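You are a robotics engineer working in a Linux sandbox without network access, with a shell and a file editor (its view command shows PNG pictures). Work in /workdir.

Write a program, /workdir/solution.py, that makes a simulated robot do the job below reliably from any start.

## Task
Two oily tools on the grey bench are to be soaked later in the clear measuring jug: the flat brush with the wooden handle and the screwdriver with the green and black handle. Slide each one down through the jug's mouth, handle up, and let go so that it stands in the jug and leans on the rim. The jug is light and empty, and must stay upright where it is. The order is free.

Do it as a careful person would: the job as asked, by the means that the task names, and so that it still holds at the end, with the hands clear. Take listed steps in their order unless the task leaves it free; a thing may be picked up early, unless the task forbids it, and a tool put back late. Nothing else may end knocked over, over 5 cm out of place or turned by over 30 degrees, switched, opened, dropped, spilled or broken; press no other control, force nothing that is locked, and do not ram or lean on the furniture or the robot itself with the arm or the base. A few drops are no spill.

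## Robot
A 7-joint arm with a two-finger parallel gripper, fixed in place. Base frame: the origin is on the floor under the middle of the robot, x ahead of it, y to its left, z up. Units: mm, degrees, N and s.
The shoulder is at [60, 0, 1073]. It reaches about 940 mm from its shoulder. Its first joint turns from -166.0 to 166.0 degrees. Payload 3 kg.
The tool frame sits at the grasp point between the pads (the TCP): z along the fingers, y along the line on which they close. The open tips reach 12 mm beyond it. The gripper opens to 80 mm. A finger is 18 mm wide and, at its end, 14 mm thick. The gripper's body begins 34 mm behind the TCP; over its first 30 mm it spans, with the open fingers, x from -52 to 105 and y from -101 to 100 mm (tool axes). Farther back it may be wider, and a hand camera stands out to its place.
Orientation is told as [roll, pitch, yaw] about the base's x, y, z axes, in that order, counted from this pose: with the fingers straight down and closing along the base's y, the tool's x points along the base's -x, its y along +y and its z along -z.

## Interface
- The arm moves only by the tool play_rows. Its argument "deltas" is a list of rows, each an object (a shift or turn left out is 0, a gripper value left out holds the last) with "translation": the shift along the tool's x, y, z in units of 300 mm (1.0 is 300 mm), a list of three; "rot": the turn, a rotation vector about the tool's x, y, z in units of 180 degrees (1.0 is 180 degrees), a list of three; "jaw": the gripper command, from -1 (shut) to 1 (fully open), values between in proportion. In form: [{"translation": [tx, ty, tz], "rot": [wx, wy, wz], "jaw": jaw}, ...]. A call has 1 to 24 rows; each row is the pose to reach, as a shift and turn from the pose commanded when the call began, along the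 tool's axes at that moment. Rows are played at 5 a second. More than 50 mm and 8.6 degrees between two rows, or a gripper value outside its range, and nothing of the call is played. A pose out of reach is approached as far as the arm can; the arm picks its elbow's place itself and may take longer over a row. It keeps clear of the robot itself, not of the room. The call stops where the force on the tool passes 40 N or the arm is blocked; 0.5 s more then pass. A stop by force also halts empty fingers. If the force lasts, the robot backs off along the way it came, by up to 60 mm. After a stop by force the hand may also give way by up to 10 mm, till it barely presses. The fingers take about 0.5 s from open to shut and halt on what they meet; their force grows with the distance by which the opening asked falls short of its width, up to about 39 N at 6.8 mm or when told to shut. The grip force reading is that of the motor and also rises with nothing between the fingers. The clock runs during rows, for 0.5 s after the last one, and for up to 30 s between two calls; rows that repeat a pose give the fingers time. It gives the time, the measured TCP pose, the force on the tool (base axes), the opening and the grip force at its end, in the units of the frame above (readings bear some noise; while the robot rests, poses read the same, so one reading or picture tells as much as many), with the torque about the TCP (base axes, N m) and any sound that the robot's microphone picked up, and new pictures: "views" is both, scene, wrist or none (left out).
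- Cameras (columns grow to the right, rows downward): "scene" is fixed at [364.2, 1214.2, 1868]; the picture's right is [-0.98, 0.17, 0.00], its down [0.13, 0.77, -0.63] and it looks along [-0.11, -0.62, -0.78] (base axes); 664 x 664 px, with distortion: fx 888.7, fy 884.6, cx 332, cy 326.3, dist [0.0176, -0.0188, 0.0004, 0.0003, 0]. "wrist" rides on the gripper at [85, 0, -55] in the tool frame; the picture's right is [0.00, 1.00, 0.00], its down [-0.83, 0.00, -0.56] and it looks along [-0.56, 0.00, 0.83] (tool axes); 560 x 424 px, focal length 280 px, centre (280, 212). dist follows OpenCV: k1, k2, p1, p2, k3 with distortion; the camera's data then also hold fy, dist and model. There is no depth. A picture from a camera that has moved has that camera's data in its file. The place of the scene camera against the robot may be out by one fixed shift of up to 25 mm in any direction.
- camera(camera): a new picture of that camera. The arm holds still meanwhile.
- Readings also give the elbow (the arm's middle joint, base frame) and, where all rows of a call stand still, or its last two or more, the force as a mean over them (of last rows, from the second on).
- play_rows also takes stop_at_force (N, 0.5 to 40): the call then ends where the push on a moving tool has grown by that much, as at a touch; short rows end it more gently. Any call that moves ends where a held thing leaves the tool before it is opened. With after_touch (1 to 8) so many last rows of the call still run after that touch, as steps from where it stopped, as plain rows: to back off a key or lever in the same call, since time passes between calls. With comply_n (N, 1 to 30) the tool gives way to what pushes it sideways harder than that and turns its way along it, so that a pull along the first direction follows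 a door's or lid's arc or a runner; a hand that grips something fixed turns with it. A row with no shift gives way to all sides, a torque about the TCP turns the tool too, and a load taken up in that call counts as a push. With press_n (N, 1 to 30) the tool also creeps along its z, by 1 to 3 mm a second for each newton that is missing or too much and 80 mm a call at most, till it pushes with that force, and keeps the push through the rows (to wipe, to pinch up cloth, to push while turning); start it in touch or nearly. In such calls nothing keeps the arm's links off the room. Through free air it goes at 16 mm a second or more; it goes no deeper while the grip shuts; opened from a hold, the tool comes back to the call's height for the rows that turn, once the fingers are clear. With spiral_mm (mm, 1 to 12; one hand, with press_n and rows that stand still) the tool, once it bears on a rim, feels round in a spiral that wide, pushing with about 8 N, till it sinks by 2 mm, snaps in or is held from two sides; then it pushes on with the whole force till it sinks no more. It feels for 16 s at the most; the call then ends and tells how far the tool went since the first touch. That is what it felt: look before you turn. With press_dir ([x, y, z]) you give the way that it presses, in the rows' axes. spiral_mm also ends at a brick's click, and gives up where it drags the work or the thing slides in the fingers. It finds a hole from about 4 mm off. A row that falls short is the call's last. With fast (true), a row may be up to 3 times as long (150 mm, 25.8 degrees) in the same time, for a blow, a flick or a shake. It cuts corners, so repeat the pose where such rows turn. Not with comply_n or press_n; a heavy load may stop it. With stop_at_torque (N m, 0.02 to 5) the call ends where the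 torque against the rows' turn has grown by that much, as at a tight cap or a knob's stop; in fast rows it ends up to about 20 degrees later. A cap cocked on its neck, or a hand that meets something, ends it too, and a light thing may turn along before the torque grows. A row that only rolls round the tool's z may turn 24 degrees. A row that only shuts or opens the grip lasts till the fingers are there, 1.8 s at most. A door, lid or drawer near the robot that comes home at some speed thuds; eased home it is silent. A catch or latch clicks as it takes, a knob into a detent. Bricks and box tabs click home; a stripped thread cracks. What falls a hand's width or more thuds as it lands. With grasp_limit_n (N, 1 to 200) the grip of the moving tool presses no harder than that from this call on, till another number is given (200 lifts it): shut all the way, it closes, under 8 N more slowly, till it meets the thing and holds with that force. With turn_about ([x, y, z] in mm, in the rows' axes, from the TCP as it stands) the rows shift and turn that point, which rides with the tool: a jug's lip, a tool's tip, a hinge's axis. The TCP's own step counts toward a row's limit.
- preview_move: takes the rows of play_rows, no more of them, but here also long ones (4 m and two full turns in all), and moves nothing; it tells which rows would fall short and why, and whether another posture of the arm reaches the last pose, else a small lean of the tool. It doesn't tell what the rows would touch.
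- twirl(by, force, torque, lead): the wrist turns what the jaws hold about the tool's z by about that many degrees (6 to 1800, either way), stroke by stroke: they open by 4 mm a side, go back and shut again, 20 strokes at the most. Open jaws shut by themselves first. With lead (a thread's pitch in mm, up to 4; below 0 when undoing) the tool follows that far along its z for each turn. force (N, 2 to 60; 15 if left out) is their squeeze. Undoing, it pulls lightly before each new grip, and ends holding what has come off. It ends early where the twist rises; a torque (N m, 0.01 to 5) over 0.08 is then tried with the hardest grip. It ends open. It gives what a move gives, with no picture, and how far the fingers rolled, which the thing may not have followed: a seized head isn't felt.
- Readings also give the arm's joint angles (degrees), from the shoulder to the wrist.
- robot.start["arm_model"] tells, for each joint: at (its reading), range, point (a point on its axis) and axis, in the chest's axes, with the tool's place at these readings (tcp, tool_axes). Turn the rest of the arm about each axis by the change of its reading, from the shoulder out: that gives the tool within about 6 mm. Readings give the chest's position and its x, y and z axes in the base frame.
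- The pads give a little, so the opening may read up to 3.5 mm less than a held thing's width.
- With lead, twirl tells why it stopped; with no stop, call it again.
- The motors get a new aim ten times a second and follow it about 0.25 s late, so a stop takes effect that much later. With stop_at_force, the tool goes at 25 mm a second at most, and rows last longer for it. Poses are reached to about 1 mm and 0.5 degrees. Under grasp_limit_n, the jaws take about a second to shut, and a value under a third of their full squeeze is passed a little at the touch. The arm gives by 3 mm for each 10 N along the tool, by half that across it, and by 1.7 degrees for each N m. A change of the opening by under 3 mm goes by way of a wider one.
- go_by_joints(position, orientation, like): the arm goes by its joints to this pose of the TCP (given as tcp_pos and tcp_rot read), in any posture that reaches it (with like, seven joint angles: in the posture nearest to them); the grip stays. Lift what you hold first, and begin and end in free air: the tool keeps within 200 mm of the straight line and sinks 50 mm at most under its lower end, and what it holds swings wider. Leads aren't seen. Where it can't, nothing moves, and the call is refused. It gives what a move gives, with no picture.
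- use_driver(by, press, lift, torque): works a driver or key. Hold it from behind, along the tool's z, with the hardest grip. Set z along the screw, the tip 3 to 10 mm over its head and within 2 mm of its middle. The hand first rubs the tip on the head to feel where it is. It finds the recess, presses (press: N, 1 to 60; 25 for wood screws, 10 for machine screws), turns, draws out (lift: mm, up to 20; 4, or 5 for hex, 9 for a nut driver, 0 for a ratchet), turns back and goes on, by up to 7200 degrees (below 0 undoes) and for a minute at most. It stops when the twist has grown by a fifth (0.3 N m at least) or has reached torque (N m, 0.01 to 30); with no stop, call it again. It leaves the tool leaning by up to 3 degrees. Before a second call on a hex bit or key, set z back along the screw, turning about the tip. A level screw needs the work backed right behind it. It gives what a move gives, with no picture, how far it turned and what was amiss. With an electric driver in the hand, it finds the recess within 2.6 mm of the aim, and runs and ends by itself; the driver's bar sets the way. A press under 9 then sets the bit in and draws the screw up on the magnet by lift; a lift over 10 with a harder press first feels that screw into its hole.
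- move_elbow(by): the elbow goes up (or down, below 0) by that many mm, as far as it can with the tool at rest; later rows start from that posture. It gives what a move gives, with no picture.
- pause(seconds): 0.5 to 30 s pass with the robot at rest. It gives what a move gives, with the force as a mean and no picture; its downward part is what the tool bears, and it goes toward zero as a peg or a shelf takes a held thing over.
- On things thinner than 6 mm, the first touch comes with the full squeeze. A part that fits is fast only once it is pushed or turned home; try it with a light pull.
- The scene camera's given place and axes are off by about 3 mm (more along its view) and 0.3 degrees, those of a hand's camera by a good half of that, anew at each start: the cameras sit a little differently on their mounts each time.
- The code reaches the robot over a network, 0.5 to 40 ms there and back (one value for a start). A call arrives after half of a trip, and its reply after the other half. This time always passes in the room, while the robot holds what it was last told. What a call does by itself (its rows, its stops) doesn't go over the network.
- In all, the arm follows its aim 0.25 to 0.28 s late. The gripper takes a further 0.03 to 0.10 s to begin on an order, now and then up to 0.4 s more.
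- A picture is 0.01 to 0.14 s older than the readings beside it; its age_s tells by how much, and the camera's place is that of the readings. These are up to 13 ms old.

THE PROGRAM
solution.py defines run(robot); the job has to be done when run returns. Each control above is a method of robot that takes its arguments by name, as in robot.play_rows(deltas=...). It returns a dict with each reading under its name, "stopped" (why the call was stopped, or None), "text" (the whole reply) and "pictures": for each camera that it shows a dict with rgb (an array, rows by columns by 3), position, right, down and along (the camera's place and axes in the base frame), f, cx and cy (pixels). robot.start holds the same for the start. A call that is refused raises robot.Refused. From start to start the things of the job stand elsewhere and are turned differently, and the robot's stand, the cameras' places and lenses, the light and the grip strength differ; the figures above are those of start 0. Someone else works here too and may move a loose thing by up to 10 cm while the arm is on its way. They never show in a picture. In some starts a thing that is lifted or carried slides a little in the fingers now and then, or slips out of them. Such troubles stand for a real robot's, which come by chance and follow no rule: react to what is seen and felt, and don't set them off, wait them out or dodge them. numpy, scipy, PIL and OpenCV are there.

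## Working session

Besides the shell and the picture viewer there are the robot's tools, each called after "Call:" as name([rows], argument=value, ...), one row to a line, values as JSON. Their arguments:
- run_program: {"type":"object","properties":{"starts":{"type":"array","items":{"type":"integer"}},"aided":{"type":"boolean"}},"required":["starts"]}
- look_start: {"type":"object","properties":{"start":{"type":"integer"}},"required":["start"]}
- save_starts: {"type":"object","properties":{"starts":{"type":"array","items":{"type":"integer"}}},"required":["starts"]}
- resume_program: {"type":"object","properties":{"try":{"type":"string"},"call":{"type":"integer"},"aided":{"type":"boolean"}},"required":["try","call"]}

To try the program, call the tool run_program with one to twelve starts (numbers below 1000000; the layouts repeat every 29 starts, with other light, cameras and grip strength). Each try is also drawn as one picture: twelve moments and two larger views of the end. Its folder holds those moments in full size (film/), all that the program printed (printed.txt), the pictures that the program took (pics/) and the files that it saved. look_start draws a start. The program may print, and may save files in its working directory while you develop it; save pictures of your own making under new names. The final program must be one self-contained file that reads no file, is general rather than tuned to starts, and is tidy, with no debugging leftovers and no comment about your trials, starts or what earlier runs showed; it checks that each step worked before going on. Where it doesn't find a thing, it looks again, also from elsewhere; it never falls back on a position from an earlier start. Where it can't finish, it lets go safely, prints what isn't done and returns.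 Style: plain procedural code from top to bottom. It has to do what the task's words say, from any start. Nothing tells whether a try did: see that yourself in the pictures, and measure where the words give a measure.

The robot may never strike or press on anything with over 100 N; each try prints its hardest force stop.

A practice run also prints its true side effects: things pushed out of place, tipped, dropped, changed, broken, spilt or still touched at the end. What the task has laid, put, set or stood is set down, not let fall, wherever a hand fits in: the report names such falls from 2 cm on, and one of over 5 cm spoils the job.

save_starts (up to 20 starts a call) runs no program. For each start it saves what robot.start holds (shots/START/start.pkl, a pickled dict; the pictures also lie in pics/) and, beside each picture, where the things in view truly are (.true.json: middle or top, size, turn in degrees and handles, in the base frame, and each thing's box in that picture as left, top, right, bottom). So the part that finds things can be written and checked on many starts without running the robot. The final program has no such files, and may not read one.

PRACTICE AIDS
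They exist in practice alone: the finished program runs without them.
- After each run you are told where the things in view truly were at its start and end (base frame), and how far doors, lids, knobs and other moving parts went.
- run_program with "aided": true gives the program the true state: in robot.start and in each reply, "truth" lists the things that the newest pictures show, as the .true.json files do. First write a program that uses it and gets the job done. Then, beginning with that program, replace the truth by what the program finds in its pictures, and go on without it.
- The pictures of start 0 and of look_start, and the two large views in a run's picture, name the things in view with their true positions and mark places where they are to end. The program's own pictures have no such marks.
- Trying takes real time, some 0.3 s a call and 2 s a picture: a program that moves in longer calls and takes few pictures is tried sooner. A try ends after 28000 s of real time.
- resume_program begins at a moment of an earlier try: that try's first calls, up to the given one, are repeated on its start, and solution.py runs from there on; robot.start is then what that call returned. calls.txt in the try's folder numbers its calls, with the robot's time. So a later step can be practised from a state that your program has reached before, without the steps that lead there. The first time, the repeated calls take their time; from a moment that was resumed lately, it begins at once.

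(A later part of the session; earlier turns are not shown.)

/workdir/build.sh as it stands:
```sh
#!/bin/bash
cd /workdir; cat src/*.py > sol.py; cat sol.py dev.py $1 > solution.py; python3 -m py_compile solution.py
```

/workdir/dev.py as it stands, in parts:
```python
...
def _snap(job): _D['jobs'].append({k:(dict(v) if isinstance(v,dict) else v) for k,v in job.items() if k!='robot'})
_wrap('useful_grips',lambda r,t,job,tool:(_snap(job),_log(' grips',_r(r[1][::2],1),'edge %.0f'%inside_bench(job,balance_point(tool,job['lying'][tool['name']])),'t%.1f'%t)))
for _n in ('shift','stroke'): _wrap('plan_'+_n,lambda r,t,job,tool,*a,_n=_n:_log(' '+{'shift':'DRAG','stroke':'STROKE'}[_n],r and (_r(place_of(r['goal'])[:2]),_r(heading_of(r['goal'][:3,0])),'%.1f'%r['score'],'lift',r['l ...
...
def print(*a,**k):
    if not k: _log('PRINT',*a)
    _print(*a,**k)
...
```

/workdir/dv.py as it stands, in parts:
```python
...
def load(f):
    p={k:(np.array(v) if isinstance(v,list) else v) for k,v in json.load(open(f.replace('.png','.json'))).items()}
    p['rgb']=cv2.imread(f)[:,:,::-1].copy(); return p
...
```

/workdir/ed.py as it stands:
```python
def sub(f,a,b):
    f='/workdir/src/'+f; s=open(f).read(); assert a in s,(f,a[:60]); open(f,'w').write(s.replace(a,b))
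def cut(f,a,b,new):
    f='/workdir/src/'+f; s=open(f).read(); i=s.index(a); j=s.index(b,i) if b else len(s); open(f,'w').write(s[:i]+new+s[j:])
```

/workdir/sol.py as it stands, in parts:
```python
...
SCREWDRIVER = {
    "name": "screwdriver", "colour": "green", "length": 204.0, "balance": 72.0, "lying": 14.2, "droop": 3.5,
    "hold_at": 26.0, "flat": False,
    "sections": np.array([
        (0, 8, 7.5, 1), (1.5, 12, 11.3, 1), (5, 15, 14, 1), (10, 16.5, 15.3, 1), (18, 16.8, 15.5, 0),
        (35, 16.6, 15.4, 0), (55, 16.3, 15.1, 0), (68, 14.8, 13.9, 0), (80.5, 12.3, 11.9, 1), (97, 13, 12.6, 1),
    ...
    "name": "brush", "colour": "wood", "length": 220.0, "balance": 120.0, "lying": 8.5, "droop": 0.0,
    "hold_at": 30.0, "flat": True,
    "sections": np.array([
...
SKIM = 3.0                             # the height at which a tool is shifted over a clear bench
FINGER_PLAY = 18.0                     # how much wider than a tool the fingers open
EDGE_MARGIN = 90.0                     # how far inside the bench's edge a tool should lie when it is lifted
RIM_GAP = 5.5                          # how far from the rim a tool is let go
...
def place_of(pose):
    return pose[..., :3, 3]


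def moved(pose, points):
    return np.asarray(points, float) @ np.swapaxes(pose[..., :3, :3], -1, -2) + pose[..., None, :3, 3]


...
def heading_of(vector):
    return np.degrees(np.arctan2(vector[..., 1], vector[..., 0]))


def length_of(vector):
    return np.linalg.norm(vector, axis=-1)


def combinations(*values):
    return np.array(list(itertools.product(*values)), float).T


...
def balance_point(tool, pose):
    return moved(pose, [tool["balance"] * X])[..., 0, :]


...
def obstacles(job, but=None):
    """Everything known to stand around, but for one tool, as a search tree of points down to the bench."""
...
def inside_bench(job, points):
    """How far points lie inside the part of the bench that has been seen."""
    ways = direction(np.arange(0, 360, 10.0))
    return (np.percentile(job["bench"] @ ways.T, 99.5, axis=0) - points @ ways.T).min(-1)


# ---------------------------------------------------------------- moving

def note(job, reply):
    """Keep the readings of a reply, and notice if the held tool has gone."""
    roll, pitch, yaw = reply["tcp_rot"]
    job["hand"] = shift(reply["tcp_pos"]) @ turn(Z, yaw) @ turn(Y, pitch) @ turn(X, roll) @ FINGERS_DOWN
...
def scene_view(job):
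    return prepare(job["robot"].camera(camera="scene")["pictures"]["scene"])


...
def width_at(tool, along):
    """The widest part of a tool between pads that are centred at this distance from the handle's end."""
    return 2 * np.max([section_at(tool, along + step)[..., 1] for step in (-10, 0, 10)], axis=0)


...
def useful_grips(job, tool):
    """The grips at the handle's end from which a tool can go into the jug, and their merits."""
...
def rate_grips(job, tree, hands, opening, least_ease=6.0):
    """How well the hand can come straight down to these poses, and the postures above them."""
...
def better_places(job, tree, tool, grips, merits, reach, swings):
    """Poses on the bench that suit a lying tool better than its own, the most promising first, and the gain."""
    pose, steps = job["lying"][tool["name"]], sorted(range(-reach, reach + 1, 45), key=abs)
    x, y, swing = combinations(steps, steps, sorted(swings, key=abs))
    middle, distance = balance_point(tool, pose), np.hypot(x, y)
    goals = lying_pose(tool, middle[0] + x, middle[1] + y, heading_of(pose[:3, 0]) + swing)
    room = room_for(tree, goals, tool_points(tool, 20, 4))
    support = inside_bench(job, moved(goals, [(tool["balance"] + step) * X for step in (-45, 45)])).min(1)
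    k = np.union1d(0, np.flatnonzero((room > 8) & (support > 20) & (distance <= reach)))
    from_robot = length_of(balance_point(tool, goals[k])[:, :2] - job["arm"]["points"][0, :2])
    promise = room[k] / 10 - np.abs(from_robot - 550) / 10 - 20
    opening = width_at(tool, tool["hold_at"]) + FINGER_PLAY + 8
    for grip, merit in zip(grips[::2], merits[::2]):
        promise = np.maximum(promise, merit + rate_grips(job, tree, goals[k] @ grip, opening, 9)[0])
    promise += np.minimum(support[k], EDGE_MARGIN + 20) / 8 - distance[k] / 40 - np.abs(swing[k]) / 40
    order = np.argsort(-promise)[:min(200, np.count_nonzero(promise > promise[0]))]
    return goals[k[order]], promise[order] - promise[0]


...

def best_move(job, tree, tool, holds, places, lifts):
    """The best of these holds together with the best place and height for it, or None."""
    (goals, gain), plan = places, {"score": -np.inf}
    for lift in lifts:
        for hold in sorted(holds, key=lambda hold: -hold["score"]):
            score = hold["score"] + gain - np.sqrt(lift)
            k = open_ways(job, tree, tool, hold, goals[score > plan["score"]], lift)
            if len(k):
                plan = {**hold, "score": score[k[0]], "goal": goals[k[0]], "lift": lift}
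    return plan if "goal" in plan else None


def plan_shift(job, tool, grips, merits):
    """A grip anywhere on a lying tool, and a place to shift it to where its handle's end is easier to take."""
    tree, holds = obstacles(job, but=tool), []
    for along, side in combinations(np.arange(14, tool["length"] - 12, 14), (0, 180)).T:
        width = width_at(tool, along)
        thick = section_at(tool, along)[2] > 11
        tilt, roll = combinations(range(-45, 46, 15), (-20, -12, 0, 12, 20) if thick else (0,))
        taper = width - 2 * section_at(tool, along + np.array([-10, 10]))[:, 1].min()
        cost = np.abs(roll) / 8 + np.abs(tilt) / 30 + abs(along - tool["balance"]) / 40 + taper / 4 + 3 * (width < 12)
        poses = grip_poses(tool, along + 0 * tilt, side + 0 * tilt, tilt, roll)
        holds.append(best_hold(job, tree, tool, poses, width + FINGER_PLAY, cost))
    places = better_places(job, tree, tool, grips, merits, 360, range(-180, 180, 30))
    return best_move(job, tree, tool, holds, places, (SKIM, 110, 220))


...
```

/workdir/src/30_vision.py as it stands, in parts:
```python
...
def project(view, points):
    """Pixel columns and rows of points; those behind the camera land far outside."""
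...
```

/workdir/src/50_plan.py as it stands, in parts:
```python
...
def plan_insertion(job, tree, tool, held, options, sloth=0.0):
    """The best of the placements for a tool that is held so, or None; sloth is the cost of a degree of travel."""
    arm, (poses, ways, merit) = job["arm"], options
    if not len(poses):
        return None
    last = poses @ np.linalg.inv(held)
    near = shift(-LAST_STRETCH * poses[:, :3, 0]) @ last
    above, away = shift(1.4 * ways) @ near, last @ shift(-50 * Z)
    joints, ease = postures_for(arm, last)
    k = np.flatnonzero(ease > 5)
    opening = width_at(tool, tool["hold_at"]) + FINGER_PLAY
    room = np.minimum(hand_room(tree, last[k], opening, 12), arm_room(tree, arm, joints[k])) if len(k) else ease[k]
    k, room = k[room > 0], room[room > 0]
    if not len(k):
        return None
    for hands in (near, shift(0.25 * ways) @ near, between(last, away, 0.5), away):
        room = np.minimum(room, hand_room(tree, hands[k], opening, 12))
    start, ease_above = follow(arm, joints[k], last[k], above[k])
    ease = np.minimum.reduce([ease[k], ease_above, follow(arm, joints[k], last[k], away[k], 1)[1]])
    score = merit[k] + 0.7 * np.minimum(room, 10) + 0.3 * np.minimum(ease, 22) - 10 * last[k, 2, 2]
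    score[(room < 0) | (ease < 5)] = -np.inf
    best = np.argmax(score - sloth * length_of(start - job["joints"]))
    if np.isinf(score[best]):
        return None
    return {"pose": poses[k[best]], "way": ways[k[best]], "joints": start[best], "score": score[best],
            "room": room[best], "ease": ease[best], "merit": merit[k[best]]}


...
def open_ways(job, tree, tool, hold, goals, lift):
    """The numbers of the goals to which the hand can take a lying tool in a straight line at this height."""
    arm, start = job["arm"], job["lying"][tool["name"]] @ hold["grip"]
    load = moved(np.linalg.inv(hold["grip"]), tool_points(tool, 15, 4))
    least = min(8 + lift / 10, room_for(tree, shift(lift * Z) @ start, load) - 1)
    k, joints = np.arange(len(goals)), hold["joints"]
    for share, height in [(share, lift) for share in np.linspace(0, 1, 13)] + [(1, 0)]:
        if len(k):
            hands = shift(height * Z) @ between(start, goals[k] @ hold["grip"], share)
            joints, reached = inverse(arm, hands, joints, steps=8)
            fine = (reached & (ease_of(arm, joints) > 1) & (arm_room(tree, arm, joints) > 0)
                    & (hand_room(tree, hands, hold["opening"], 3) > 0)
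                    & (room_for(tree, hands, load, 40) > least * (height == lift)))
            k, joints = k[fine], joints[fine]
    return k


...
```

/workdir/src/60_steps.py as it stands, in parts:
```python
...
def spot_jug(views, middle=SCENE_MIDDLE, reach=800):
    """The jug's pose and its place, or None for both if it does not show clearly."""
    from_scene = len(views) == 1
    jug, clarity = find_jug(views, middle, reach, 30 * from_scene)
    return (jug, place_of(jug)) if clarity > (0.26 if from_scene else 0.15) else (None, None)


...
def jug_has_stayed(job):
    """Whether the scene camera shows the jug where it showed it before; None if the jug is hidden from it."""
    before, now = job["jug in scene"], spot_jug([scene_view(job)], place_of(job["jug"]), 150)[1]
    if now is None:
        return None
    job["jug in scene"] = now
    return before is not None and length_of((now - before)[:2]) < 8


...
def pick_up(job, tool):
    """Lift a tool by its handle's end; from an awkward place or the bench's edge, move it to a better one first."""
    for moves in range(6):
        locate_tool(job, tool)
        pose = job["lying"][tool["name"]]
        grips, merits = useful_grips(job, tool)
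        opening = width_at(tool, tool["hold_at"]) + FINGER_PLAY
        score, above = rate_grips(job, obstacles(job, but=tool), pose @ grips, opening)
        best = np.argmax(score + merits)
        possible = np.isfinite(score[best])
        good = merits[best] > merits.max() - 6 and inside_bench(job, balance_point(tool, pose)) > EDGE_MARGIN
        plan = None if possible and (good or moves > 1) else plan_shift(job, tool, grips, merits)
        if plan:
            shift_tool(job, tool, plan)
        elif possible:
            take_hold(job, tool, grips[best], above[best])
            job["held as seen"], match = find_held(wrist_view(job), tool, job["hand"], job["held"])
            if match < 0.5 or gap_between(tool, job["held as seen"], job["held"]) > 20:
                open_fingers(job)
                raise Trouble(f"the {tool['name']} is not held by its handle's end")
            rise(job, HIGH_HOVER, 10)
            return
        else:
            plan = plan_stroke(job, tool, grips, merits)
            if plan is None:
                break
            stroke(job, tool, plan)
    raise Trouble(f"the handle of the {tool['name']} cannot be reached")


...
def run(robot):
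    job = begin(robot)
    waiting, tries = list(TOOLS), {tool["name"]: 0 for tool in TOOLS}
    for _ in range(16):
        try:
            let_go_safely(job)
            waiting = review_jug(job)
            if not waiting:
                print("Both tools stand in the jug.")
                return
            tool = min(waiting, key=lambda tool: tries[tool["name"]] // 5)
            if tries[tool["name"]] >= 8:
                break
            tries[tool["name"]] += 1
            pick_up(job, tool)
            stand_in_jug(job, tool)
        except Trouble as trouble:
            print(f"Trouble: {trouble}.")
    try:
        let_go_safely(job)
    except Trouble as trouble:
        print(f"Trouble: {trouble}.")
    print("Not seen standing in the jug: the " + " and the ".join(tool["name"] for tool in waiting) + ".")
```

```bash
cd /workdir && python3 - <<'E'
from ed import *
sub('60_steps.py','''    before, now = job["jug in scene"], spot_jug([scene_view(job)], place_of(job["jug"]), 150)[1]
    if now is None:
        return None
    job["jug in scene"] = now
    return before is not None and length_of((now - before)[:2]) < 8
''','''    view = scene_view(job)
    before, now = job["jug in scene"], spot_jug([view], place_of(job["jug"]), 150)[1]
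    if now is None:
        return None
    job["jug in scene"] = now
    return before is not None and length_of(project(view, now + 100 * Z) - project(view, before + 100 * Z)) < 4
''')
sub('60_steps.py','for _ in range(16):','for _ in range(30):')
sub('60_steps.py','// 5)','// 6)')
sub('60_steps.py','>= 8:','>= 12:')
sub('50_plan.py',''', "score": score[best],
            "room": room[best], "ease": ease[best], "merit": merit[k[best]]}''',''', "score": score[best]}''')
E
./build.sh
```

```text
(no output)
```

Call:
run_program(starts=[20,21,22,23,24,25,26,27,28,5,8,10], aided=true)

```text
start 20: the program ran to its end; ended at 338 s after 214 calls; force stops 0; side effects: none; picture: runs/018_start20/film.png
truly, at the start (base frame, mm): chip brush middle [882.0, 260.0, 738.0], turned -28.0 degrees; measuring jug middle [600.0, 97.0, 802.0], turned -167.0 degrees; cross screwdriver middle [387.0, -130.0, 745.0], turned 114.0 degrees
truly, at the end (base frame, mm): chip brush middle [625.0, 123.0, 836.0], turned -146.0 degrees; measuring jug middle [600.0, 98.0, 802.0], turned -165.0 degrees; cross screwdriver middle [631.0, 94.0, 831.0], turned 151.0 degrees; milled heart middle [754.0, -126.0, 743.0], turned -131.0 degrees; milled heart middle [707.0, -172.0, 743.0], turned -138.0 degrees; parts tray middle [708.0, -170.0, 739.0], turned -134.0 degrees
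truly, parts that move: light switch turns from 0 (shut) to 60 (open) degrees: 60 at the start, 60 to 60 on the way, 60 at the end; main switch turns from 0 (shut) to 90 (open) degrees: 90 at the start, 90 to 90 on the way, 90 at the end; vice switch turns from 0 (shut) to 60 (open) degrees: 0 at the start, 0 to 0 on the way, 0 at the end; program switch turns from 0 (shut) to 60 (open) degrees: 0 at the start, 0 to 0 on the way, 0 at the end; table button slides from 0 (shut) to 4 (open) mm: -0 at the start, -0 to -0 on the way, -0 at the end
Trouble: the brush slipped out of the fingers.
Trouble: the brush slipped out of the fingers.
Trouble: the brush slipped out of the fingers.
Both tools stand in the jug.

start 21: the program ran to its end; ended at 217 s after 123 calls; force stops 0; side effects: none; picture: runs/018_start21/film.png
truly, at the start (base frame, mm): chip brush middle [350.0, 268.0, 738.0], turned -53.0 degrees; measuring jug middle [667.0, -38.0, 802.0], turned -165.0 degrees; cross screwdriver middle [892.0, 108.0, 745.0], turned -173.0 degrees
truly, at the end (base frame, mm): chip brush middle [716.0, -51.0, 840.0], turned 151.0 degrees; measuring jug middle [667.0, -38.0, 802.0], turned -165.0 degrees; cross screwdriver middle [683.0, -31.0, 824.0], turned -119.0 degrees
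truly, parts that move: light switch turns from 0 (shut) to 60 (open) degrees: 60 at the start, 60 to 60 on the way, 60 at the end; main switch turns from 0 (shut) to 90 (open) degrees: 90 at the start, 90 to 90 on the way, 90 at the end; vice switch turns from 0 (shut) to 60 (open) degrees: 0 at the start, 0 to 0 on the way, 0 at the end
Both tools stand in the jug.

start 22: the program ran to its end; ended at 248 s after 147 calls; force stops 0; side effects: none; picture: runs/018_start22/film.png
truly, at the start (base frame, mm): chip brush middle [360.0, 239.0, 738.0], turned 81.0 degrees; measuring jug middle [554.0, 189.0, 802.0], turned 3.0 degrees; cross screwdriver middle [857.0, 120.0, 745.0], turned 41.0 degrees; milled heart middle [595.0, 386.0, 743.0], turned 4.0 degrees
truly, at the end (base frame, mm): chip brush middle [502.0, 168.0, 841.0], turned 31.0 degrees; measuring jug middle [554.0, 189.0, 802.0], turned 3.0 degrees; cross screwdriver middle [537.0, 191.0, 824.0], turned -62.0 degrees; milled heart middle [595.0, 386.0, 743.0], turned 4.0 degrees; milled heart middle [661.0, 386.0, 743.0], turned -3.0 degrees; parts tray middle [659.0, 385.0, 739.0], turned 1.0 degrees
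Both tools stand in the jug.

start 23: the program ran to its end; ended at 277 s after 162 calls; force stops 0; side effects: none; picture: runs/018_start23/film.png
truly, at the start (base frame, mm): chip brush middle [392.0, 679.0, 738.0], turned 150.0 degrees; measuring jug middle [341.0, 490.0, 802.0], turned -83.0 degrees; cross screwdriver middle [316.0, 263.0, 745.0], turned 177.0 degrees
truly, at the end (base frame, mm): chip brush middle [368.0, 532.0, 841.0], turned -133.0 degrees; measuring jug middle [341.0, 491.0, 802.0], turned -83.0 degrees; cross screwdriver middle [335.0, 513.0, 821.0], turned -41.0 degrees; milled heart middle [536.0, 411.0, 743.0], turned -93.0 degrees; milled heart middle [536.0, 477.0, 743.0], turned -86.0 degrees; parts tray middle [535.0, 413.0, 739.0], turned -89.0 degrees; aluminium blank middle [510.0, 216.0, 771.0], turned -90.0 degrees; aluminium blank middle [560.0, 216.0, 771.0], turned -90.0 degrees; aluminium blank middle [510.0, 131.0, 771.0], turned -90.0 degrees; blank rack middle [535.0, 173.0, 741.0], turned -90.0 degrees
truly, parts that move: light switch turns from 0 (shut) to 60 (open) degrees: 60 at the start, 60 to 60 on the way, 60 at the end; main switch turns from 0 (shut) to 90 (open) degrees: 90 at the start, 90 to 90 on the way, 90 at the end; vice switch turns from 0 (shut) to 60 (open) degrees: 0 at the start, 0 to 0 on the way, 0 at the end
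Trouble: the screwdriver no longer lies where it lay.
Both tools stand in the jug.

start 24: the program ran to its end; ended at 270 s after 161 calls; force stops 0; side effects: none; picture: runs/018_start24/film.png
truly, at the start (base frame, mm): chip brush middle [925.0, 86.0, 738.0], turned 55.0 degrees; measuring jug middle [651.0, 42.0, 802.0], turned -117.0 degrees; cross screwdriver middle [360.0, -257.0, 745.0], turned -121.0 degrees
truly, at the end (base frame, mm): chip brush middle [651.0, 31.0, 836.0], turned 111.0 degrees; measuring jug middle [650.0, 42.0, 802.0], turned -116.0 degrees; cross screwdriver middle [677.0, 51.0, 830.0], turned -169.0 degrees; milled heart middle [690.0, -155.0, 743.0], turned -138.0 degrees; milled heart middle [736.0, -108.0, 743.0], turned -131.0 degrees; parts tray middle [690.0, -153.0, 739.0], turned -134.0 degrees; aluminium blank middle [533.0, -275.0, 771.0], turned -135.0 degrees; aluminium blank middle [568.0, -310.0, 771.0], turned -135.0 degrees; blank rack middle [520.0, -322.0, 741.0], turned -135.0 degrees; aluminium blank middle [473.0, -335.0, 771.0], turned -135.0 degrees
truly, parts that move: light switch turns from 0 (shut) to 60 (open) degrees: 60 at the start, 60 to 60 on the way, 60 at the end; vice switch turns from 0 (shut) to 60 (open) degrees: 0 at the start, 0 to 0 on the way, 0 at the end; main switch turns from 0 (shut) to 90 (open) degrees: 90 at the start, 90 to 90 on the way, 90 at the end; program switch turns from 0 (shut) to 60 (open) degrees: 0 at the start, 0 to 0 on the way, 0 at the end; table button slides from 0 (shut) to 4 (open) mm: -0 at the start, -0 to -0 on the way, -0 at the end
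Trouble: the screwdriver no longer lies where it lay.
Both tools stand in the jug.

start 25: the program ran to its end; ended at 241 s after 145 calls; force stops 0; side effects: none; picture: runs/018_start25/film.png
truly, at the start (base frame, mm): chip brush middle [240.0, 305.0, 738.0], turned -110.0 degrees; measuring jug middle [322.0, 533.0, 802.0], turned -138.0 degrees; cross screwdriver middle [666.0, 545.0, 745.0], turned -156.0 degrees
truly, at the end (base frame, mm): chip brush middle [323.0, 505.0, 841.0], turned 76.0 degrees; measuring jug middle [322.0, 533.0, 802.0], turned -138.0 degrees; cross screwdriver middle [336.0, 546.0, 824.0], turned -180.0 degrees; milled heart middle [267.0, 731.0, 743.0], turned 49.0 degrees; milled heart middle [314.0, 778.0, 743.0], turned 42.0 degrees
Both tools stand in the jug.

start 26: the program ran to its end; ended at 424 s after 253 calls; force stops 0; side effects: none; picture: runs/018_start26/film.png
truly, at the start (base frame, mm): chip brush middle [837.0, 267.0, 738.0], turned -90.0 degrees; measuring jug middle [679.0, 74.0, 802.0], turned 68.0 degrees; cross screwdriver middle [374.0, -128.0, 745.0], turned -127.0 degrees
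truly, at the end (base frame, mm): chip brush middle [672.0, 98.0, 840.0], turned -90.0 degrees; measuring jug middle [679.0, 74.0, 802.0], turned 68.0 degrees; cross screwdriver middle [684.0, 61.0, 820.0], turned 179.0 degrees; milled heart middle [805.0, -106.0, 743.0], turned -131.0 degrees; milled heart middle [758.0, -153.0, 743.0], turned -138.0 degrees; parts tray middle [759.0, -151.0, 739.0], turned -134.0 degrees; aluminium blank middle [601.0, -273.0, 771.0], turned -135.0 degrees
truly, parts that move: light switch turns from 0 (shut) to 60 (open) degrees: 60 at the start, 60 to 60 on the way, 60 at the end; main switch turns from 0 (shut) to 90 (open) degrees: 90 at the start, 90 to 90 on the way, 90 at the end; vice switch turns from 0 (shut) to 60 (open) degrees: 0 at the start, 0 to 0 on the way, 0 at the end; program switch turns from 0 (shut) to 60 (open) degrees: 0 at the start, 0 to 0 on the way, 0 at the end; table button slides from 0 (shut) to 4 (open) mm: -0 at the start, -0 to -0 on the way, -0 at the end
Trouble: the screwdriver slipped out of the fingers.
Trouble: the screwdriver slipped out of the fingers.
Trouble: the screwdriver slipped out of the fingers.
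Both tools stand in the jug.

start 27: the program ran to its end; ended at 325 s after 190 calls; force stops 0; side effects: none; picture: runs/018_start27/film.png
truly, at the start (base frame, mm): chip brush middle [500.0, 693.0, 738.0], turned -177.0 degrees; measuring jug middle [373.0, 487.0, 802.0], turned 179.0 degrees; cross screwdriver middle [374.0, -74.0, 745.0], turned -151.0 degrees
truly, at the end (base frame, mm): chip brush middle [357.0, 517.0, 842.0], turned -45.0 degrees; measuring jug middle [373.0, 487.0, 802.0], turned 179.0 degrees; cross screwdriver middle [391.0, 494.0, 821.0], turned -141.0 degrees; milled heart middle [536.0, 402.0, 743.0], turned -86.0 degrees; milled heart middle [536.0, 336.0, 743.0], turned -93.0 degrees; parts tray middle [535.0, 338.0, 739.0], turned -89.0 degrees; aluminium blank middle [510.0, 140.0, 771.0], turned -90.0 degrees
truly, parts that move: light switch turns from 0 (shut) to 60 (open) degrees: 60 at the start, 60 to 60 on the way, 60 at the end; main switch turns from 0 (shut) to 90 (open) degrees: 90 at the start, 90 to 90 on the way, 90 at the end; vice switch turns from 0 (shut) to 60 (open) degrees: 0 at the start, 0 to 0 on the way, 0 at the end; program switch turns from 0 (shut) to 60 (open) degrees: 0 at the start, 0 to 0 on the way, 0 at the end; table button slides from 0 (shut) to 4 (open) mm: -0 at the start, -0 to -0 on the way, -0 at the end; reset button slides from 0 (shut) to 4 (open) mm: -0 at the start, -0 to -0 on the way, -0 at the end; stop button slides from 0 (shut) to 4 (open) mm: -0 at the start, -0 to -0 on the way, -0 at the end; start button slides from 0 (shut) to 4 (open) mm: -0 at the start, -0 to -0 on the way, -0 at the end
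Trouble: the screwdriver no longer lies where it lay.
Both tools stand in the jug.

start 28: the program ran to its end; ended at 242 s after 140 calls; force stops 0; side effects: none; picture: runs/018_start28/film.png
truly, at the start (base frame, mm): chip brush middle [925.0, 151.0, 738.0], turned -1.0 degrees; measuring jug middle [600.0, 23.0, 802.0], turned 120.0 degrees; cross screwdriver middle [436.0, -268.0, 745.0], turned -141.0 degrees
truly, at the end (base frame, mm): chip brush middle [596.0, 49.0, 841.0], turned -74.0 degrees; measuring jug middle [600.0, 23.0, 802.0], turned 120.0 degrees; cross screwdriver middle [611.0, 12.0, 824.0], turned -166.0 degrees; milled heart middle [718.0, -182.0, 743.0], turned -138.0 degrees; milled heart middle [765.0, -135.0, 743.0], turned -131.0 degrees; parts tray middle [718.0, -180.0, 739.0], turned -134.0 degrees; aluminium blank middle [561.0, -302.0, 771.0], turned -135.0 degrees; aluminium blank middle [596.0, -337.0, 771.0], turned -135.0 degrees
truly, parts that move: light switch turns from 0 (shut) to 60 (open) degrees: 60 at the start, 60 to 60 on the way, 60 at the end; main switch turns from 0 (shut) to 90 (open) degrees: 90 at the start, 90 to 90 on the way, 90 at the end; vice switch turns from 0 (shut) to 60 (open) degrees: 0 at the start, 0 to 0 on the way, 0 at the end; program switch turns from 0 (shut) to 60 (open) degrees: 0 at the start, 0 to 0 on the way, 0 at the end; table button slides from 0 (shut) to 4 (open) mm: -0 at the start, -0 to -0 on the way, -0 at the end; reset button slides from 0 (shut) to 4 (open) mm: -0 at the start, -0 to -0 on the way, -0 at the end; stop button slides from 0 (shut) to 4 (open) mm: -0 at the start, -0 to -0 on the way, -0 at the end
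Both tools stand in the jug.

start 5: the program ran to its end; ended at 464 s after 286 calls; force stops 0; side effects: none; picture: runs/018_start5/film.png
truly, at the start (base frame, mm): chip brush middle [489.0, 686.0, 738.0], turned -142.0 degrees; measuring jug middle [331.0, 352.0, 802.0], turned -92.0 degrees; cross screwdriver middle [504.0, -45.0, 745.0], turned -176.0 degrees
truly, at the end (base frame, mm): chip brush middle [314.0, 403.0, 841.0], turned -60.0 degrees; measuring jug middle [331.0, 352.0, 802.0], turned -92.0 degrees; cross screwdriver middle [336.0, 368.0, 824.0], turned -150.0 degrees
truly, parts that move: main switch turns from 0 (shut) to 90 (open) degrees: 90 at the start, 90 to 90 on the way, 90 at the end; light switch turns from 0 (shut) to 60 (open) degrees: 60 at the start, 60 to 60 on the way, 60 at the end; vice switch turns from 0 (shut) to 60 (open) degrees: 0 at the start, 0 to 0 on the way, 0 at the end; program switch turns from 0 (shut) to 60 (open) degrees: 0 at the start, 0 to 0 on the way, 0 at the end; table button slides from 0 (shut) to 4 (open) mm: -0 at the start, -0 to -0 on the way, -0 at the end; reset button slides from 0 (shut) to 4 (open) mm: -0 at the start, -0 to -0 on the way, -0 at the end; stop button slides from 0 (shut) to 4 (open) mm: -0 at the start, -0 to -0 on the way, -0 at the end
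Trouble: the screwdriver slipped out of the fingers.
Trouble: the screwdriver slipped out of the fingers.
Trouble: the brush slipped out of the fingers.
Trouble: the brush slipped out of the fingers.
Both tools stand in the jug.

start 8: the program ran to its end; ended at 265 s after 161 calls; force stops 0; side effects: none; picture: runs/018_start8/film.png
truly, at the start (base frame, mm): chip brush middle [366.0, 586.0, 738.0], turned -113.0 degrees; measuring jug middle [613.0, 683.0, 802.0], turned 20.0 degrees; cross screwdriver middle [414.0, 28.0, 745.0], turned -12.0 degrees; light switch middle [578.0, -55.0, 782.0], turned to 60.0 degrees (shut 0.0, open 60.0); vice switch middle [578.0, -125.0, 782.0], turned to 0.0 degrees (shut 0.0, open 60.0); main switch middle [652.0, -58.0, 795.0], turned to 90.0 degrees (shut 0.0, open 90.0); program switch middle [578.0, -200.0, 782.0], turned to 0.0 degrees (shut 0.0, open 60.0)
truly, at the end (base frame, mm): chip brush middle [555.0, 666.0, 840.0], turned 15.0 degrees; measuring jug middle [613.0, 683.0, 802.0], turned 20.0 degrees; cross screwdriver middle [602.0, 668.0, 820.0], turned 109.0 degrees; milled heart middle [724.0, 444.0, 743.0], turned -86.0 degrees; milled heart middle [724.0, 378.0, 743.0], turned -93.0 degrees; parts tray middle [723.0, 380.0, 739.0], turned -89.0 degrees; aluminium blank middle [698.0, 182.0, 771.0], turned -90.0 degrees
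truly, parts that move: light switch turns from 0 (shut) to 60 (open) degrees: 60 at the start, 60 to 60 on the way, 60 at the end; vice switch turns from 0 (shut) to 60 (open) degrees: 0 at the start, 0 to 0 on the way, 0 at the end; main switch turns from 0 (shut) to 90 (open) degrees: 90 at the start, 90 to 90 on the way, 90 at the end; program switch turns from 0 (shut) to 60 (open) degrees: 0 at the start, 0 to 0 on the way, 0 at the end; table button slides from 0 (shut) to 4 (open) mm: -0 at the start, -0 to -0 on the way, -0 at the end; reset button slides from 0 (shut) to 4 (open) mm: -0 at the start, -0 to -0 on the way, -0 at the end; stop button slides from 0 (shut) to 4 (open) mm: -0 at the start, -0 to -0 on the way, -0 at the end
Both tools stand in the jug.

start 10: the program ran to its end; ended at 293 s after 178 calls; force stops 0; side effects: none; picture: runs/018_start10/film.png
truly, at the start (base frame, mm): chip brush middle [318.0, 322.0, 738.0], turned 105.0 degrees; measuring jug middle [540.0, 98.0, 802.0], turned 96.0 degrees; cross screwdriver middle [818.0, 116.0, 745.0], turned 156.0 degrees; milled heart middle [656.0, 391.0, 743.0], turned 4.0 degrees
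truly, at the end (base frame, mm): chip brush middle [559.0, 119.0, 841.0], turned -118.0 degrees; measuring jug middle [540.0, 98.0, 802.0], turned 96.0 degrees; cross screwdriver middle [545.0, 81.0, 824.0], turned 150.0 degrees
Trouble: the brush slipped out of the fingers.
Both tools stand in the jug.
```

```bash
cd /workdir && python3 rep.py 018 | cut -c1-600
```

```text
5: drag3 sc@84/0.06 sc@26/0.69 [88 screwdriver slipped out of fingers.] sc@26/0.69 [137 screwdriver slipped out of fingers.] sc@26/0.69 P23>30/h24 s.49 s.49 drag3 br@140/0.0 br@30/0.64 [296 brush slipped out of fingers.] br@30/0.64 [342 brush slipped out of fingers.] drag3 br@140/0.0 br@30/0.64 P13>120/h37 P13>120/h29 s.52 s.50 [463 Both tools stand in jug.] sc [-36,-19,2] 30>28 r-1.5 br [-3,8,11] 17>119 r0.5
8: drag3 sc@84/-0.45 sc@26/0.69 P23>-75/h69 s.62 s.62 drag3 br@140/0.0 br@30/0.64 P13>-165/h63 s.55 s.52 [265 Both tools stand in jug.] sc [-10,42,4] 30>-74 r-0.9 br [-13,-3,11] 17>-164 r2.0
10: drag3 sc@84/0.06 sc@26/0.69 P23>-30/h24 s.57 s.52 drag3 br@140/0.0 br@30/0.64 [200 brush slipped out of fingers.] br@30/0.64 P13>60/h37 s.60 s.54 [293 Both tools stand in jug.] sc [-33,22,1] 29>-31 r-1.7 br [3,10,10] 16>61 r0.6
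20: sc@26/0.55 P23>-30/h34 s.30 s.29 drag3 br@70/0.5 br@30/0.64 [158 brush slipped out of fingers.] br@30/0.64 [202 brush slipped out of fingers.] br@30/0.64 [246 brush slipped out of fingers.] br@30/0.64 P24>45/h29 s.22 L.46 P24>45/h21 s.23 s.22 [338 Both tools stand in jug.] sc [-9,6,2] 21>-27 r-3.1 br [-38,-9,17] 32>33 r-0.6
21: drag110 sc@154/0.06 sc@20/0.69 P25>60/h22 s.59 s.55 br@30/0.64 P13>-30/h37 s.51 s.52 [216 Both tools stand in jug.] sc [-18,-38,4] 30>62 r-1.1 br [7,-1,11] 18>-28 r-0.1
22: drag3 sc@42/0.06 sc@26/0.69 P23>120/h24 P23>120/h20 s.60 s.60 drag3 br@168/0.0 br@30/0.64 P13>-150/h37 s.61 s.58 [248 Both tools stand in jug.] sc [21,-35,3] 30>119 r-1.5 br [-12,-4,12] 16>-149 r0.3
23: drag3 sc@84/0.32 sc@26/0.69 [78 screwdriver no longer lies where it lay.] drag3 sc@27/0.31 sc@26/0.69 P23>135/h24 s.47 s.48 br@30/0.64 P13>45/h37 s.46 s.44 [277 Both tools stand in jug.] sc [29,-29,4] 29>135 r1.1 br [9,5,11] 16>47 r0.6
24: sc@26/0.69 [40 screwdriver no longer lies where it lay.] drag3 sc@41/0.31 sc@26/0.69 P23>-0/h24 s.33 s.32 nodrag stroke br@24/0.5 P24>-75/h39 s.36 s.34 [269 Both tools stand in jug.] sc [-12,-2,2] 20>3 r-1.2 br [-26,29,18] 32>-68 r1.2
25: drag3 sc@84/-0.2 sc@26/0.69 P23>-0/h24 s.41 s.39 drag3 br@140/0.5 br@30/0.64 P13>-105/h37 s.44 s.41 [241 Both tools stand in jug.] sc [-41,2,5] 30>1 r-0.5 br [-2,-9,12] 16>-103 r0.6
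26: sc@26/0.69 [43 screwdriver slipped out of fingers.] sc@26/0.69 P23>-15/h24 [92 screwdriver slipped out of fingers.] drag3 sc@84/-0.2 sc@26/0.69 [190 screwdriver slipped out of fingers.] sc@26/0.69 P23>-0/h24 s.54 s.55 nodrag stroke drag3 br@70/0.0 br@30/0.64 P13>90/h37 s.60 s.56 [424 Both tools stand in jug.] sc [-41,3,3] 30>-2 r-2.4 br [-4,4,11] 18>87 r0.3
27: drag3 sc@84/0.32 sc@26/0.55 [77 screwdriver no longer lies where it lay.] drag3 sc@84/0.06 sc@26/0.69 P23>45/h24 s.38 s.37 drag3 br@196/-0.5 br@30/0.64 P13>135/h37 P13>135/h28 s.34 s.30 [325 Both tools stand in jug.] sc [-28,-27,3] 28>45 r1.4 br [-15,11,12] 13>132 r0.3
28: drag3 sc@55/0.06 sc@26/0.69 P23>15/h24 s.51 s.49 drag3 br@14/0.0 br@30/0.64 P13>105/h37 s.49 s.45 [241 Both tools stand in jug.] sc [-40,-10,4] 30>14 r-1.5 br [-4,10,11] 16>104 r0.9
```

```bash
cd /workdir && python3 - <<'E'
import cv2,numpy as np
ims=[cv2.imread('runs/018_start%d/film.png'%s)[600:] for s in (20,24)]
cv2.imwrite('v/a.png',np.vstack(ims))
E
for s in 20 24; do grep "standing\|plan\|open;\|stop" runs/018_start$s/dev.txt | cut -c1-170|tail -12; echo; done
```

```text
158.4    stop 92 play_rows stopped in row 7: the held thing left the tool; the commanded pose is now the measured one [-0.1, -0.3, 0.4]
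169.3  standing screwdriver 0.92 tip [-9, 6, 4] lean 20 to -29 err mid [-0.8, -0.2, -6.2] dir [0.1, -5.4] rim -1.6
202.1    stop 121 play_rows stopped in row 9: the held thing left the tool; the commanded pose is now the measured one [-0.5, -0.8, 0.3]
213.1  standing screwdriver 0.92 tip [-9, 5, 4] lean 20 to -29 err mid [-0.7, -0.1, -6.4] dir [0.2, -5.4] rim -1.8
246.6    stop 150 play_rows stopped in row 11: the held thing left the tool; the commanded pose is now the measured one [-0.4, -1.1, 1.2]
257.6  standing screwdriver 0.92 tip [-9, 5, 3] lean 20 to -29 err mid [-0.5, -0.2, -6.8] dir [0.2, -5.6] rim -2.1
290.2  plan 58 ('tip', [-27, -7, 9], 'lean 24 to 45', 'hand tilt 29', 'score 31.8') t0.1
302.9  plan 58 ('tip', [-27, -7, 9], 'lean 24 to 45', 'hand tilt 21', 'score 32.4') t0.1
323.0    stop 201 play_rows stopped in row 14: the force on the tool changed by as much as was asked; the commanded pose now lies on the r [-0.6, 0.2, -0.4]
323.0 open; tip [-26.8, -5.9, 10.8]
338.1  standing screwdriver 0.92 tip [-9, 6, 2] lean 21 to -27 err mid [1.0, -0.3, -8.0] dir [0.4, -5.9] rim -3.1
338.1  standing brush 0.96 tip [-38, -9, 17] lean 32 to 33 err mid [-3.6, 0.0, 1.9] dir [0.3, 1.8] rim -0.6

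 91.7 open; tip [-373.1, -343.2, 6.3]
125.8  plan 480 ('tip', [-24, 0, 5], 'lean 23 to -0', 'hand tilt 24', 'score 40.4') t0.6
147.9    stop 86 play_rows stopped in row 10: the force on the tool changed by as much as was asked; the commanded pose now lies on the r [0.1, 0.6, 1.7]
147.9 open; tip [-22.1, 0.4, 9.5]
163.0  standing screwdriver 0.90 tip [-12, -2, 2] lean 20 to 2 err mid [0.9, -1.5, -3.0] dir [-3.6, -0.8] rim -0.6
163.0  standing brush 0.35 tip [109, 8, 27] lean 51 to 5 err mid [2.6, 70.9, -90.7] dir [-16.0, -47.1] rim 105.6
195.9    stop 114 play_rows stopped in row 8: the force on the tool changed by as much as was asked; the commanded pose now lies on the ro [0.3, -0.5, 0.3]
229.8  plan 48 ('tip', [-20, 20, 9], 'lean 24 to -75', 'hand tilt 39', 'score 28.8') t0.1
252.4    stop 147 play_rows stopped in row 15: the force on the tool changed by as much as was asked; the commanded pose now lies on the r [-0.8, -0.4, 0.5]
252.4 open; tip [-18.8, 22.2, 10.7]
269.9  standing screwdriver 0.90 tip [-12, -2, 2] lean 20 to 3 err mid [1.1, -2.1, -3.8] dir [-4.0, -1.7] rim -1.2
269.9  standing brush 0.96 tip [-26, 29, 18] lean 32 to -68 err mid [-5.9, -0.3, 0.8] dir [-0.4, 1.6] rim 1.2
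```

View /workdir/v/a.png

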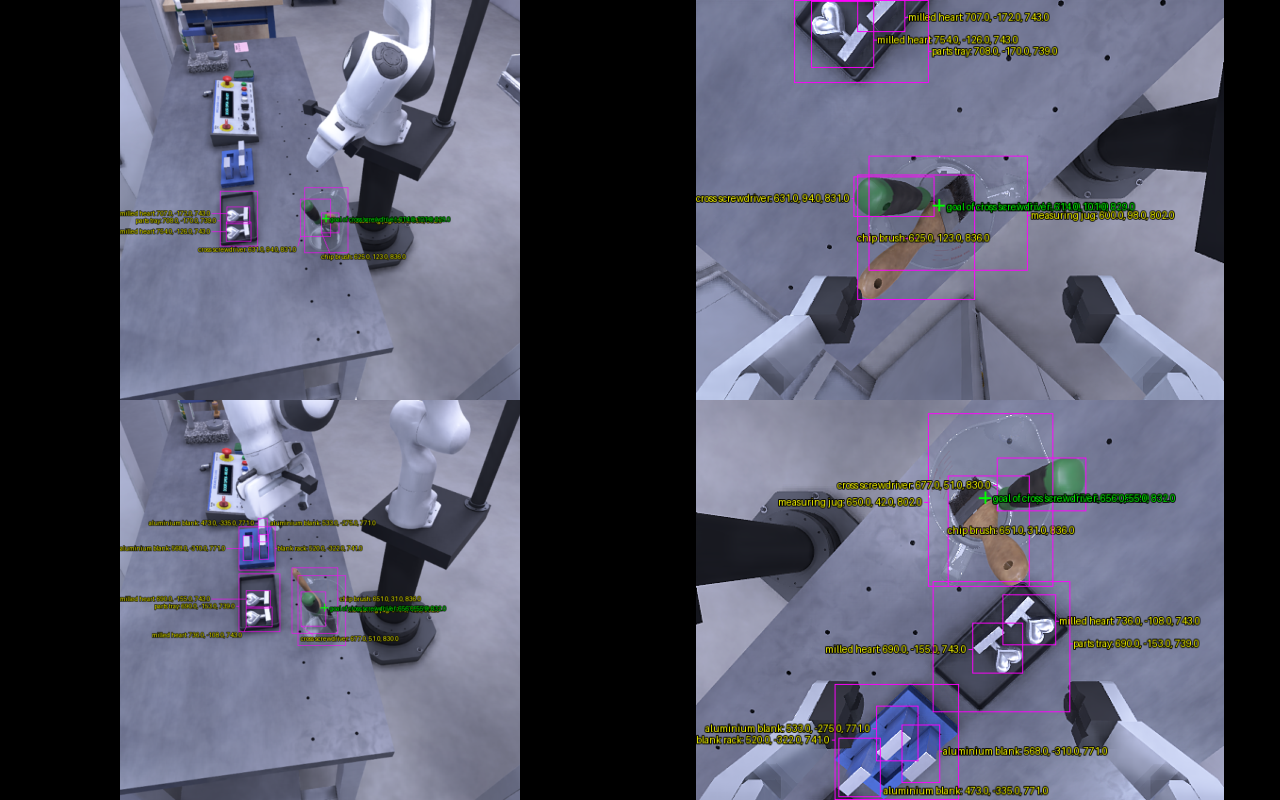

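```bash
cd /workdir && cat > t_slip.py <<'E'
import glob,re,sys
for f in sorted(glob.glob('runs/01[35689]_start*/dev.txt')+glob.glob('runs/02*_start*/dev.txt')):
    L=open(f).read().splitlines()
    for i,l in enumerate(L):
        if 'slipped out' in l:
            n=re.findall(r'the (\w+) slipped',l)[0]
            pos=lambda x:re.findall(r'lying %s ([\d.]+) \(\[(-?\d+), (-?\d+)\], (-?\d+)'%n,x)
            b=[pos(x) for x in L[:i] if pos(x)][-1][0]; a=[pos(x)[0] for x in L[i:] if pos(x) and float(pos(x)[0][0])>0.6]
            t0=[float(x[:5]) for x in L[:i] if 'holding w' in x][-1]
            e0=[re.findall(r'edge (-?\d+)',x) for x in L[:i] if 'edge' in x][-1]; e1=[re.findall(r'edge (-?\d+)',x) for x in L[i:] if 'edge' in x][:1]
            print(f[5:-8],n[:2],'t+%.1f'%(float(l[:5])-t0),L[i-1][14:52],b[1:],'->',a and (int(a[0][1])-int(b[1]),int(a[0][2])-int(b[2]),a[0][3]),'edge',e0,e1)
E
python3 t_slip.py
```

```text
013_start4 br t+2.0 145 play_rows stopped in row 7: the he ('446', '408', '-18') -> (2, 5, '-19') edge ['215'] [['217']]
013_start4 br t+37.3 198 play_rows stopped in row 7: the he ('448', '413', '-19') -> [] edge ['217'] []
016_start2 sc t+3.6 26 play_rows stopped in row 13: the he ('404', '66', '-76') -> (-65, -18, '-59') edge ['165'] [['175']]
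016_start2 sc t+4.1 74 play_rows stopped in row 15: the he ('373', '148', '-88') -> (-144, -5, '-89') edge ['174'] [['29']]
016_start2 sc t+2.7 163 play_rows stopped in row 10: the h ('319', '187', '-90') -> (2, 5, '-86') edge ['118'] [['125']]
016_start2 sc t+2.1 192 play_rows stopped in row 7: the he ('321', '192', '-86') -> (5, -6, '-96') edge ['125'] [['74']]
016_start2 sc t+8.2 287 go_by_joints the held thing left t ('326', '186', '-96') -> (46, 35, '-101') edge ['116'] [['159']]
016_start5 br t+3.6 141 play_rows stopped in row 15: the h ('550', '552', '159') -> (9, 11, '165') edge ['163'] [['163']]
018_start10 br t+2.8 116 play_rows stopped in row 11: the h ('395', '255', '105') -> (1, -3, '105') edge ['119'] [['120']]
018_start20 br t+2.2 92 play_rows stopped in row 7: the hel ('690', '268', '-27') -> (2, 3, '-29') edge ['150'] [['149']]
018_start20 br t+2.5 121 play_rows stopped in row 9: the he ('692', '271', '-29') -> (-1, 2, '-28') edge ['149'] [['147']]
018_start20 br t+2.8 150 play_rows stopped in row 11: the h ('691', '273', '-28') -> (0, 9, '-30') edge ['147'] [['143']]
018_start26 sc t+2.3 26 play_rows stopped in row 8: the hel ('436', '-46', '-127') -> (-1, 3, '-127') edge ['123'] [['117']]
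018_start26 sc t+7.3 re off [4, 21, 0, 85, -9, 52, 23] [1,  ('435', '-43', '-127') -> (153, -187, '173') edge ['117'] [['166']]
018_start26 sc t+4.2 114 play_rows stopped in row 15: the h ('516', '-114', '-127') -> (-131, 57, '-95') edge ['217'] [['115']]
018_start5 sc t+2.6 47 play_rows stopped in row 10: the he ('482', '23', '-117') -> (-1, 3, '-109') edge ['246'] [['253']]
018_start5 sc t+2.6 78 play_rows stopped in row 10: the he ('481', '26', '-109') -> (6, 4, '-104') edge ['253'] [['247']]
018_start5 br t+2.6 174 play_rows stopped in row 10: the h ('555', '550', '159') -> (1, -1, '160') edge ['164'] [['167']]
018_start5 br t+3.1 204 play_rows stopped in row 12: the h ('556', '549', '160') -> (7, 17, '172') edge ['167'] [['175']]
```

```bash
cd /workdir && python3 - <<'E'
from ed import *
sub('00_head.py','"hold_at": 26.0, "flat": False,','"hold_at": 26.0, "flat": False, "rolls": 150.0,')
sub('00_head.py','"hold_at": 30.0, "flat": True,','"hold_at": 30.0, "flat": True, "rolls": 0.0,')
sub('00_head.py','EDGE_MARGIN = 90.0 ','EDGE_MARGIN = 40.0 ')
sub('35_map.py','''    return (np.percentile(job["bench"] @ ways.T, 99.5, axis=0) - points @ ways.T).min(-1)
''','''    return (np.percentile(job["bench"] @ ways.T, 99.5, axis=0) - points @ ways.T).min(-1)


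def footing(job, tool, poses, roll):
    """How far inside the bench's edge a tool in these poses would still lie after rolling so far to either side."""
    spots = combinations((-45, 45), (-roll, roll), [0]).T + tool["balance"] * X
    return inside_bench(job, moved(poses, spots)).min(-1)
''')
sub('50_plan.py','''    support = inside_bench(job, moved(goals, [(tool["balance"] + step) * X for step in (-45, 45)])).min(1)
    k = np.union1d(0, np.flatnonzero((room > 8) & (support > 20) & (distance <= reach)))
''','''    k = np.union1d(0, np.flatnonzero((room > 8) & (footing(job, tool, goals, 0) > 20) & (distance <= reach)))
''')
sub('50_plan.py','''    promise += np.minimum(support[k], EDGE_MARGIN + 20) / 8 - distance[k] / 40 - np.abs(swing[k]) / 40
''','''    promise += np.minimum(footing(job, tool, goals[k], tool["rolls"]), EDGE_MARGIN + 20) / 6
    promise -= (distance[k] + np.abs(swing[k])) / 40
''')
sub('50_plan.py','def plan_shift(job, tool, grips, merits):','def plan_shift(job, tool, grips, merits, lifts):')
sub('50_plan.py','places, (SKIM, 110, 220))','places, lifts)')
sub('60_steps.py','''inside_bench(job, balance_point(tool, pose)) > EDGE_MARGIN
        plan = None if possible and (good or moves > 1) else plan_shift(job, tool, grips, merits)
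''','''footing(job, tool, pose, tool["rolls"]) > EDGE_MARGIN
        lifts = (SKIM,) if possible else (SKIM, 110, 220)
        plan = None if possible and (good or moves > 1) else plan_shift(job, tool, grips, merits, lifts)
''')
sub('../dev.py',"'edge %.0f'%inside_bench(job,balance_point(tool,job['lying'][tool['name']]))","'edge %.0f foot %.0f'%(inside_bench(job,balance_point(tool,job['lying'][tool['name']])),footing(job,tool,job['lying'][tool['name']],tool['rolls']))")
E
./build.sh; cat > t_all.py <<'E'
import sys,pickle,time,glob,re
from multiprocessing import Pool
from sol import *
def one(d):
    D=pickle.load(open(d+'/dev.pkl','rb')); job=D['jobs'][0]; tool=SCREWDRIVER; n=tool['name']; out=d[5:]
    g,m=useful_grips(job,tool); tree=obstacles(job,but=tool)
    for moves in range(4):
        pose=job['lying'][n]
        sc,_=rate_grips(job,tree,pose@g,width_at(tool,tool['hold_at'])+FINGER_PLAY); b=np.argmax(sc+m); f=footing(job,tool,pose,tool['rolls'])
        poss=np.isfinite(sc[b]); good=m[b]>m.max()-6 and f>EDGE_MARGIN
        out+=' | %s %d f%d g%s'%(balance_point(tool,pose)[:2].round().astype(int),heading_of(pose[:3,0]),f,b//2 if poss else '-')
        if poss and (good or moves>1): break
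        p=plan_shift(job,tool,g,m,(SKIM,) if poss else (SKIM,110,220))
        if p is None: out+=' none'; break
        out+=' L%d@%d'%(p['lift'],p['grip'][0,3]); job['lying'][n]=p['goal']
    return out
for o in Pool(2).imap(one,sys.argv[1:]): print(o)
E
OMP_NUM_THREADS=1 python3 t_all.py runs/016_start* runs/018_start{20,21,22,23,24,25,26,27,28,8,10} runs/015_start{1,6,7,11} runs/013_start{4,9}
```

```text
016_start0 | [336 167] 20 f37 g- L3@55 | [336 257] -9 f64 g0
016_start12 | [495   7] 44 f-98 g0 L3@55 | [ 540 -173] 14 f67 g0
016_start13 | [ 264 -267] 18 f1 g0 L3@41 | [ 264 -222] 138 f74 g0
016_start14 | [ 207 -210] 10 f-103 g- L3@83 | [ 297 -210] 130 f39 g1 none
016_start15 | [ 507 -234] 66 f26 g1 L3@83 | [ 507 -189] 66 f68 g0
016_start16 | [321  51] 39 f-10 g- L3@83 | [366 276] 9 f95 g0
016_start17 | [ 462 -164] 21 f2 g0 L3@83 | [ 552 -164] 21 f71 g0
016_start18 | [567  11] -45 f100 g0
016_start19 | [535  11] -46 f72 g0
016_start2 | [421  -4] -76 f25 g0 L3@28 | [421  86] -76 f62 g0
016_start3 | [ 411 -167] 175 f31 g4 L3@83 | [ 366 -122] 145 f32 g1 none
016_start5 | [536 -43] -176 f-13 g- L3@55 | [401   2] -176 f125 g0
018_start20 | [ 400 -160] 113 f21 g1 L3@42 | [ 400 -115] 143 f60 g1
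018_start21 | [924 111] -173 f35 g- L110@153 | [834 -24] -83 f117 g0
018_start22 | [830  98] 39 f-96 g0 L3@83 | [785 188] 99 f66 g0
018_start23 | [348 261] 176 f68 g3 L3@42 | [348 306] 176 f75 g4 L3@28 | [348 351] 176 f83 g1
018_start24 | [ 377 -231] -121 f0 g0 L3@41 | [ 377 -276] -91 f38 g0 none
018_start25 | [693 558] -156 f-78 g- L3@83 | [558 558] 113 f79 g0
018_start26 | [ 393 -104] -127 f-33 g0 L3@41 | [ 483 -149] -97 f71 g0
018_start27 | [402 -58] -151 f-25 g3 L3@83 | [312 -13] 178 f63 g0
018_start28 | [ 462 -249] -140 f48 g- L3@55 | [ 462 -249] -110 f47 g0
018_start8 | [383  34] -12 f55 g- L3@83 | [473  79] -72 f64 g0
018_start10 | [847 102] 155 f-53 g- L3@83 | [802 147] 95 f87 g0
015_start1 | [374  67] 65 f-82 g- L3@55 | [419  22] -174 f57 g1
015_start6 | [ 355 -154] 98 f-102 g0 L3@41 | [ 445 -244] -171 f75 g0
015_start7 | [440 -90] -30 f48 g5 L3@83 | [530 -90] -60 f125 g0
015_start11 | [ 420 -193] 47 f-19 g0 L3@83 | [ 465 -238] 17 f45 g0
013_start4 | [939 -32] -161 f-91 g- L3@125 | [804  58] 78 f80 g0
013_start9 | [522   2] 87 f128 g- L3@27 | [432  47] 87 f78 g0
```

```bash
cd /workdir && python3 - <<'E'
from ed import *
sub('50_plan.py','(room > 8) & (footing','(room > 14) & (footing')
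sub('50_plan.py','least = min(8 + lift / 10,','least = min(14 + lift / 10,')
E
./build.sh; python3 -c "print([(s,s%29) for s in (116,118,120,121,122,125,128,129,130,132,135,137)])"
```

```text
[(116, 0), (118, 2), (120, 4), (121, 5), (122, 6), (125, 9), (128, 12), (129, 13), (130, 14), (132, 16), (135, 19), (137, 21)]
```

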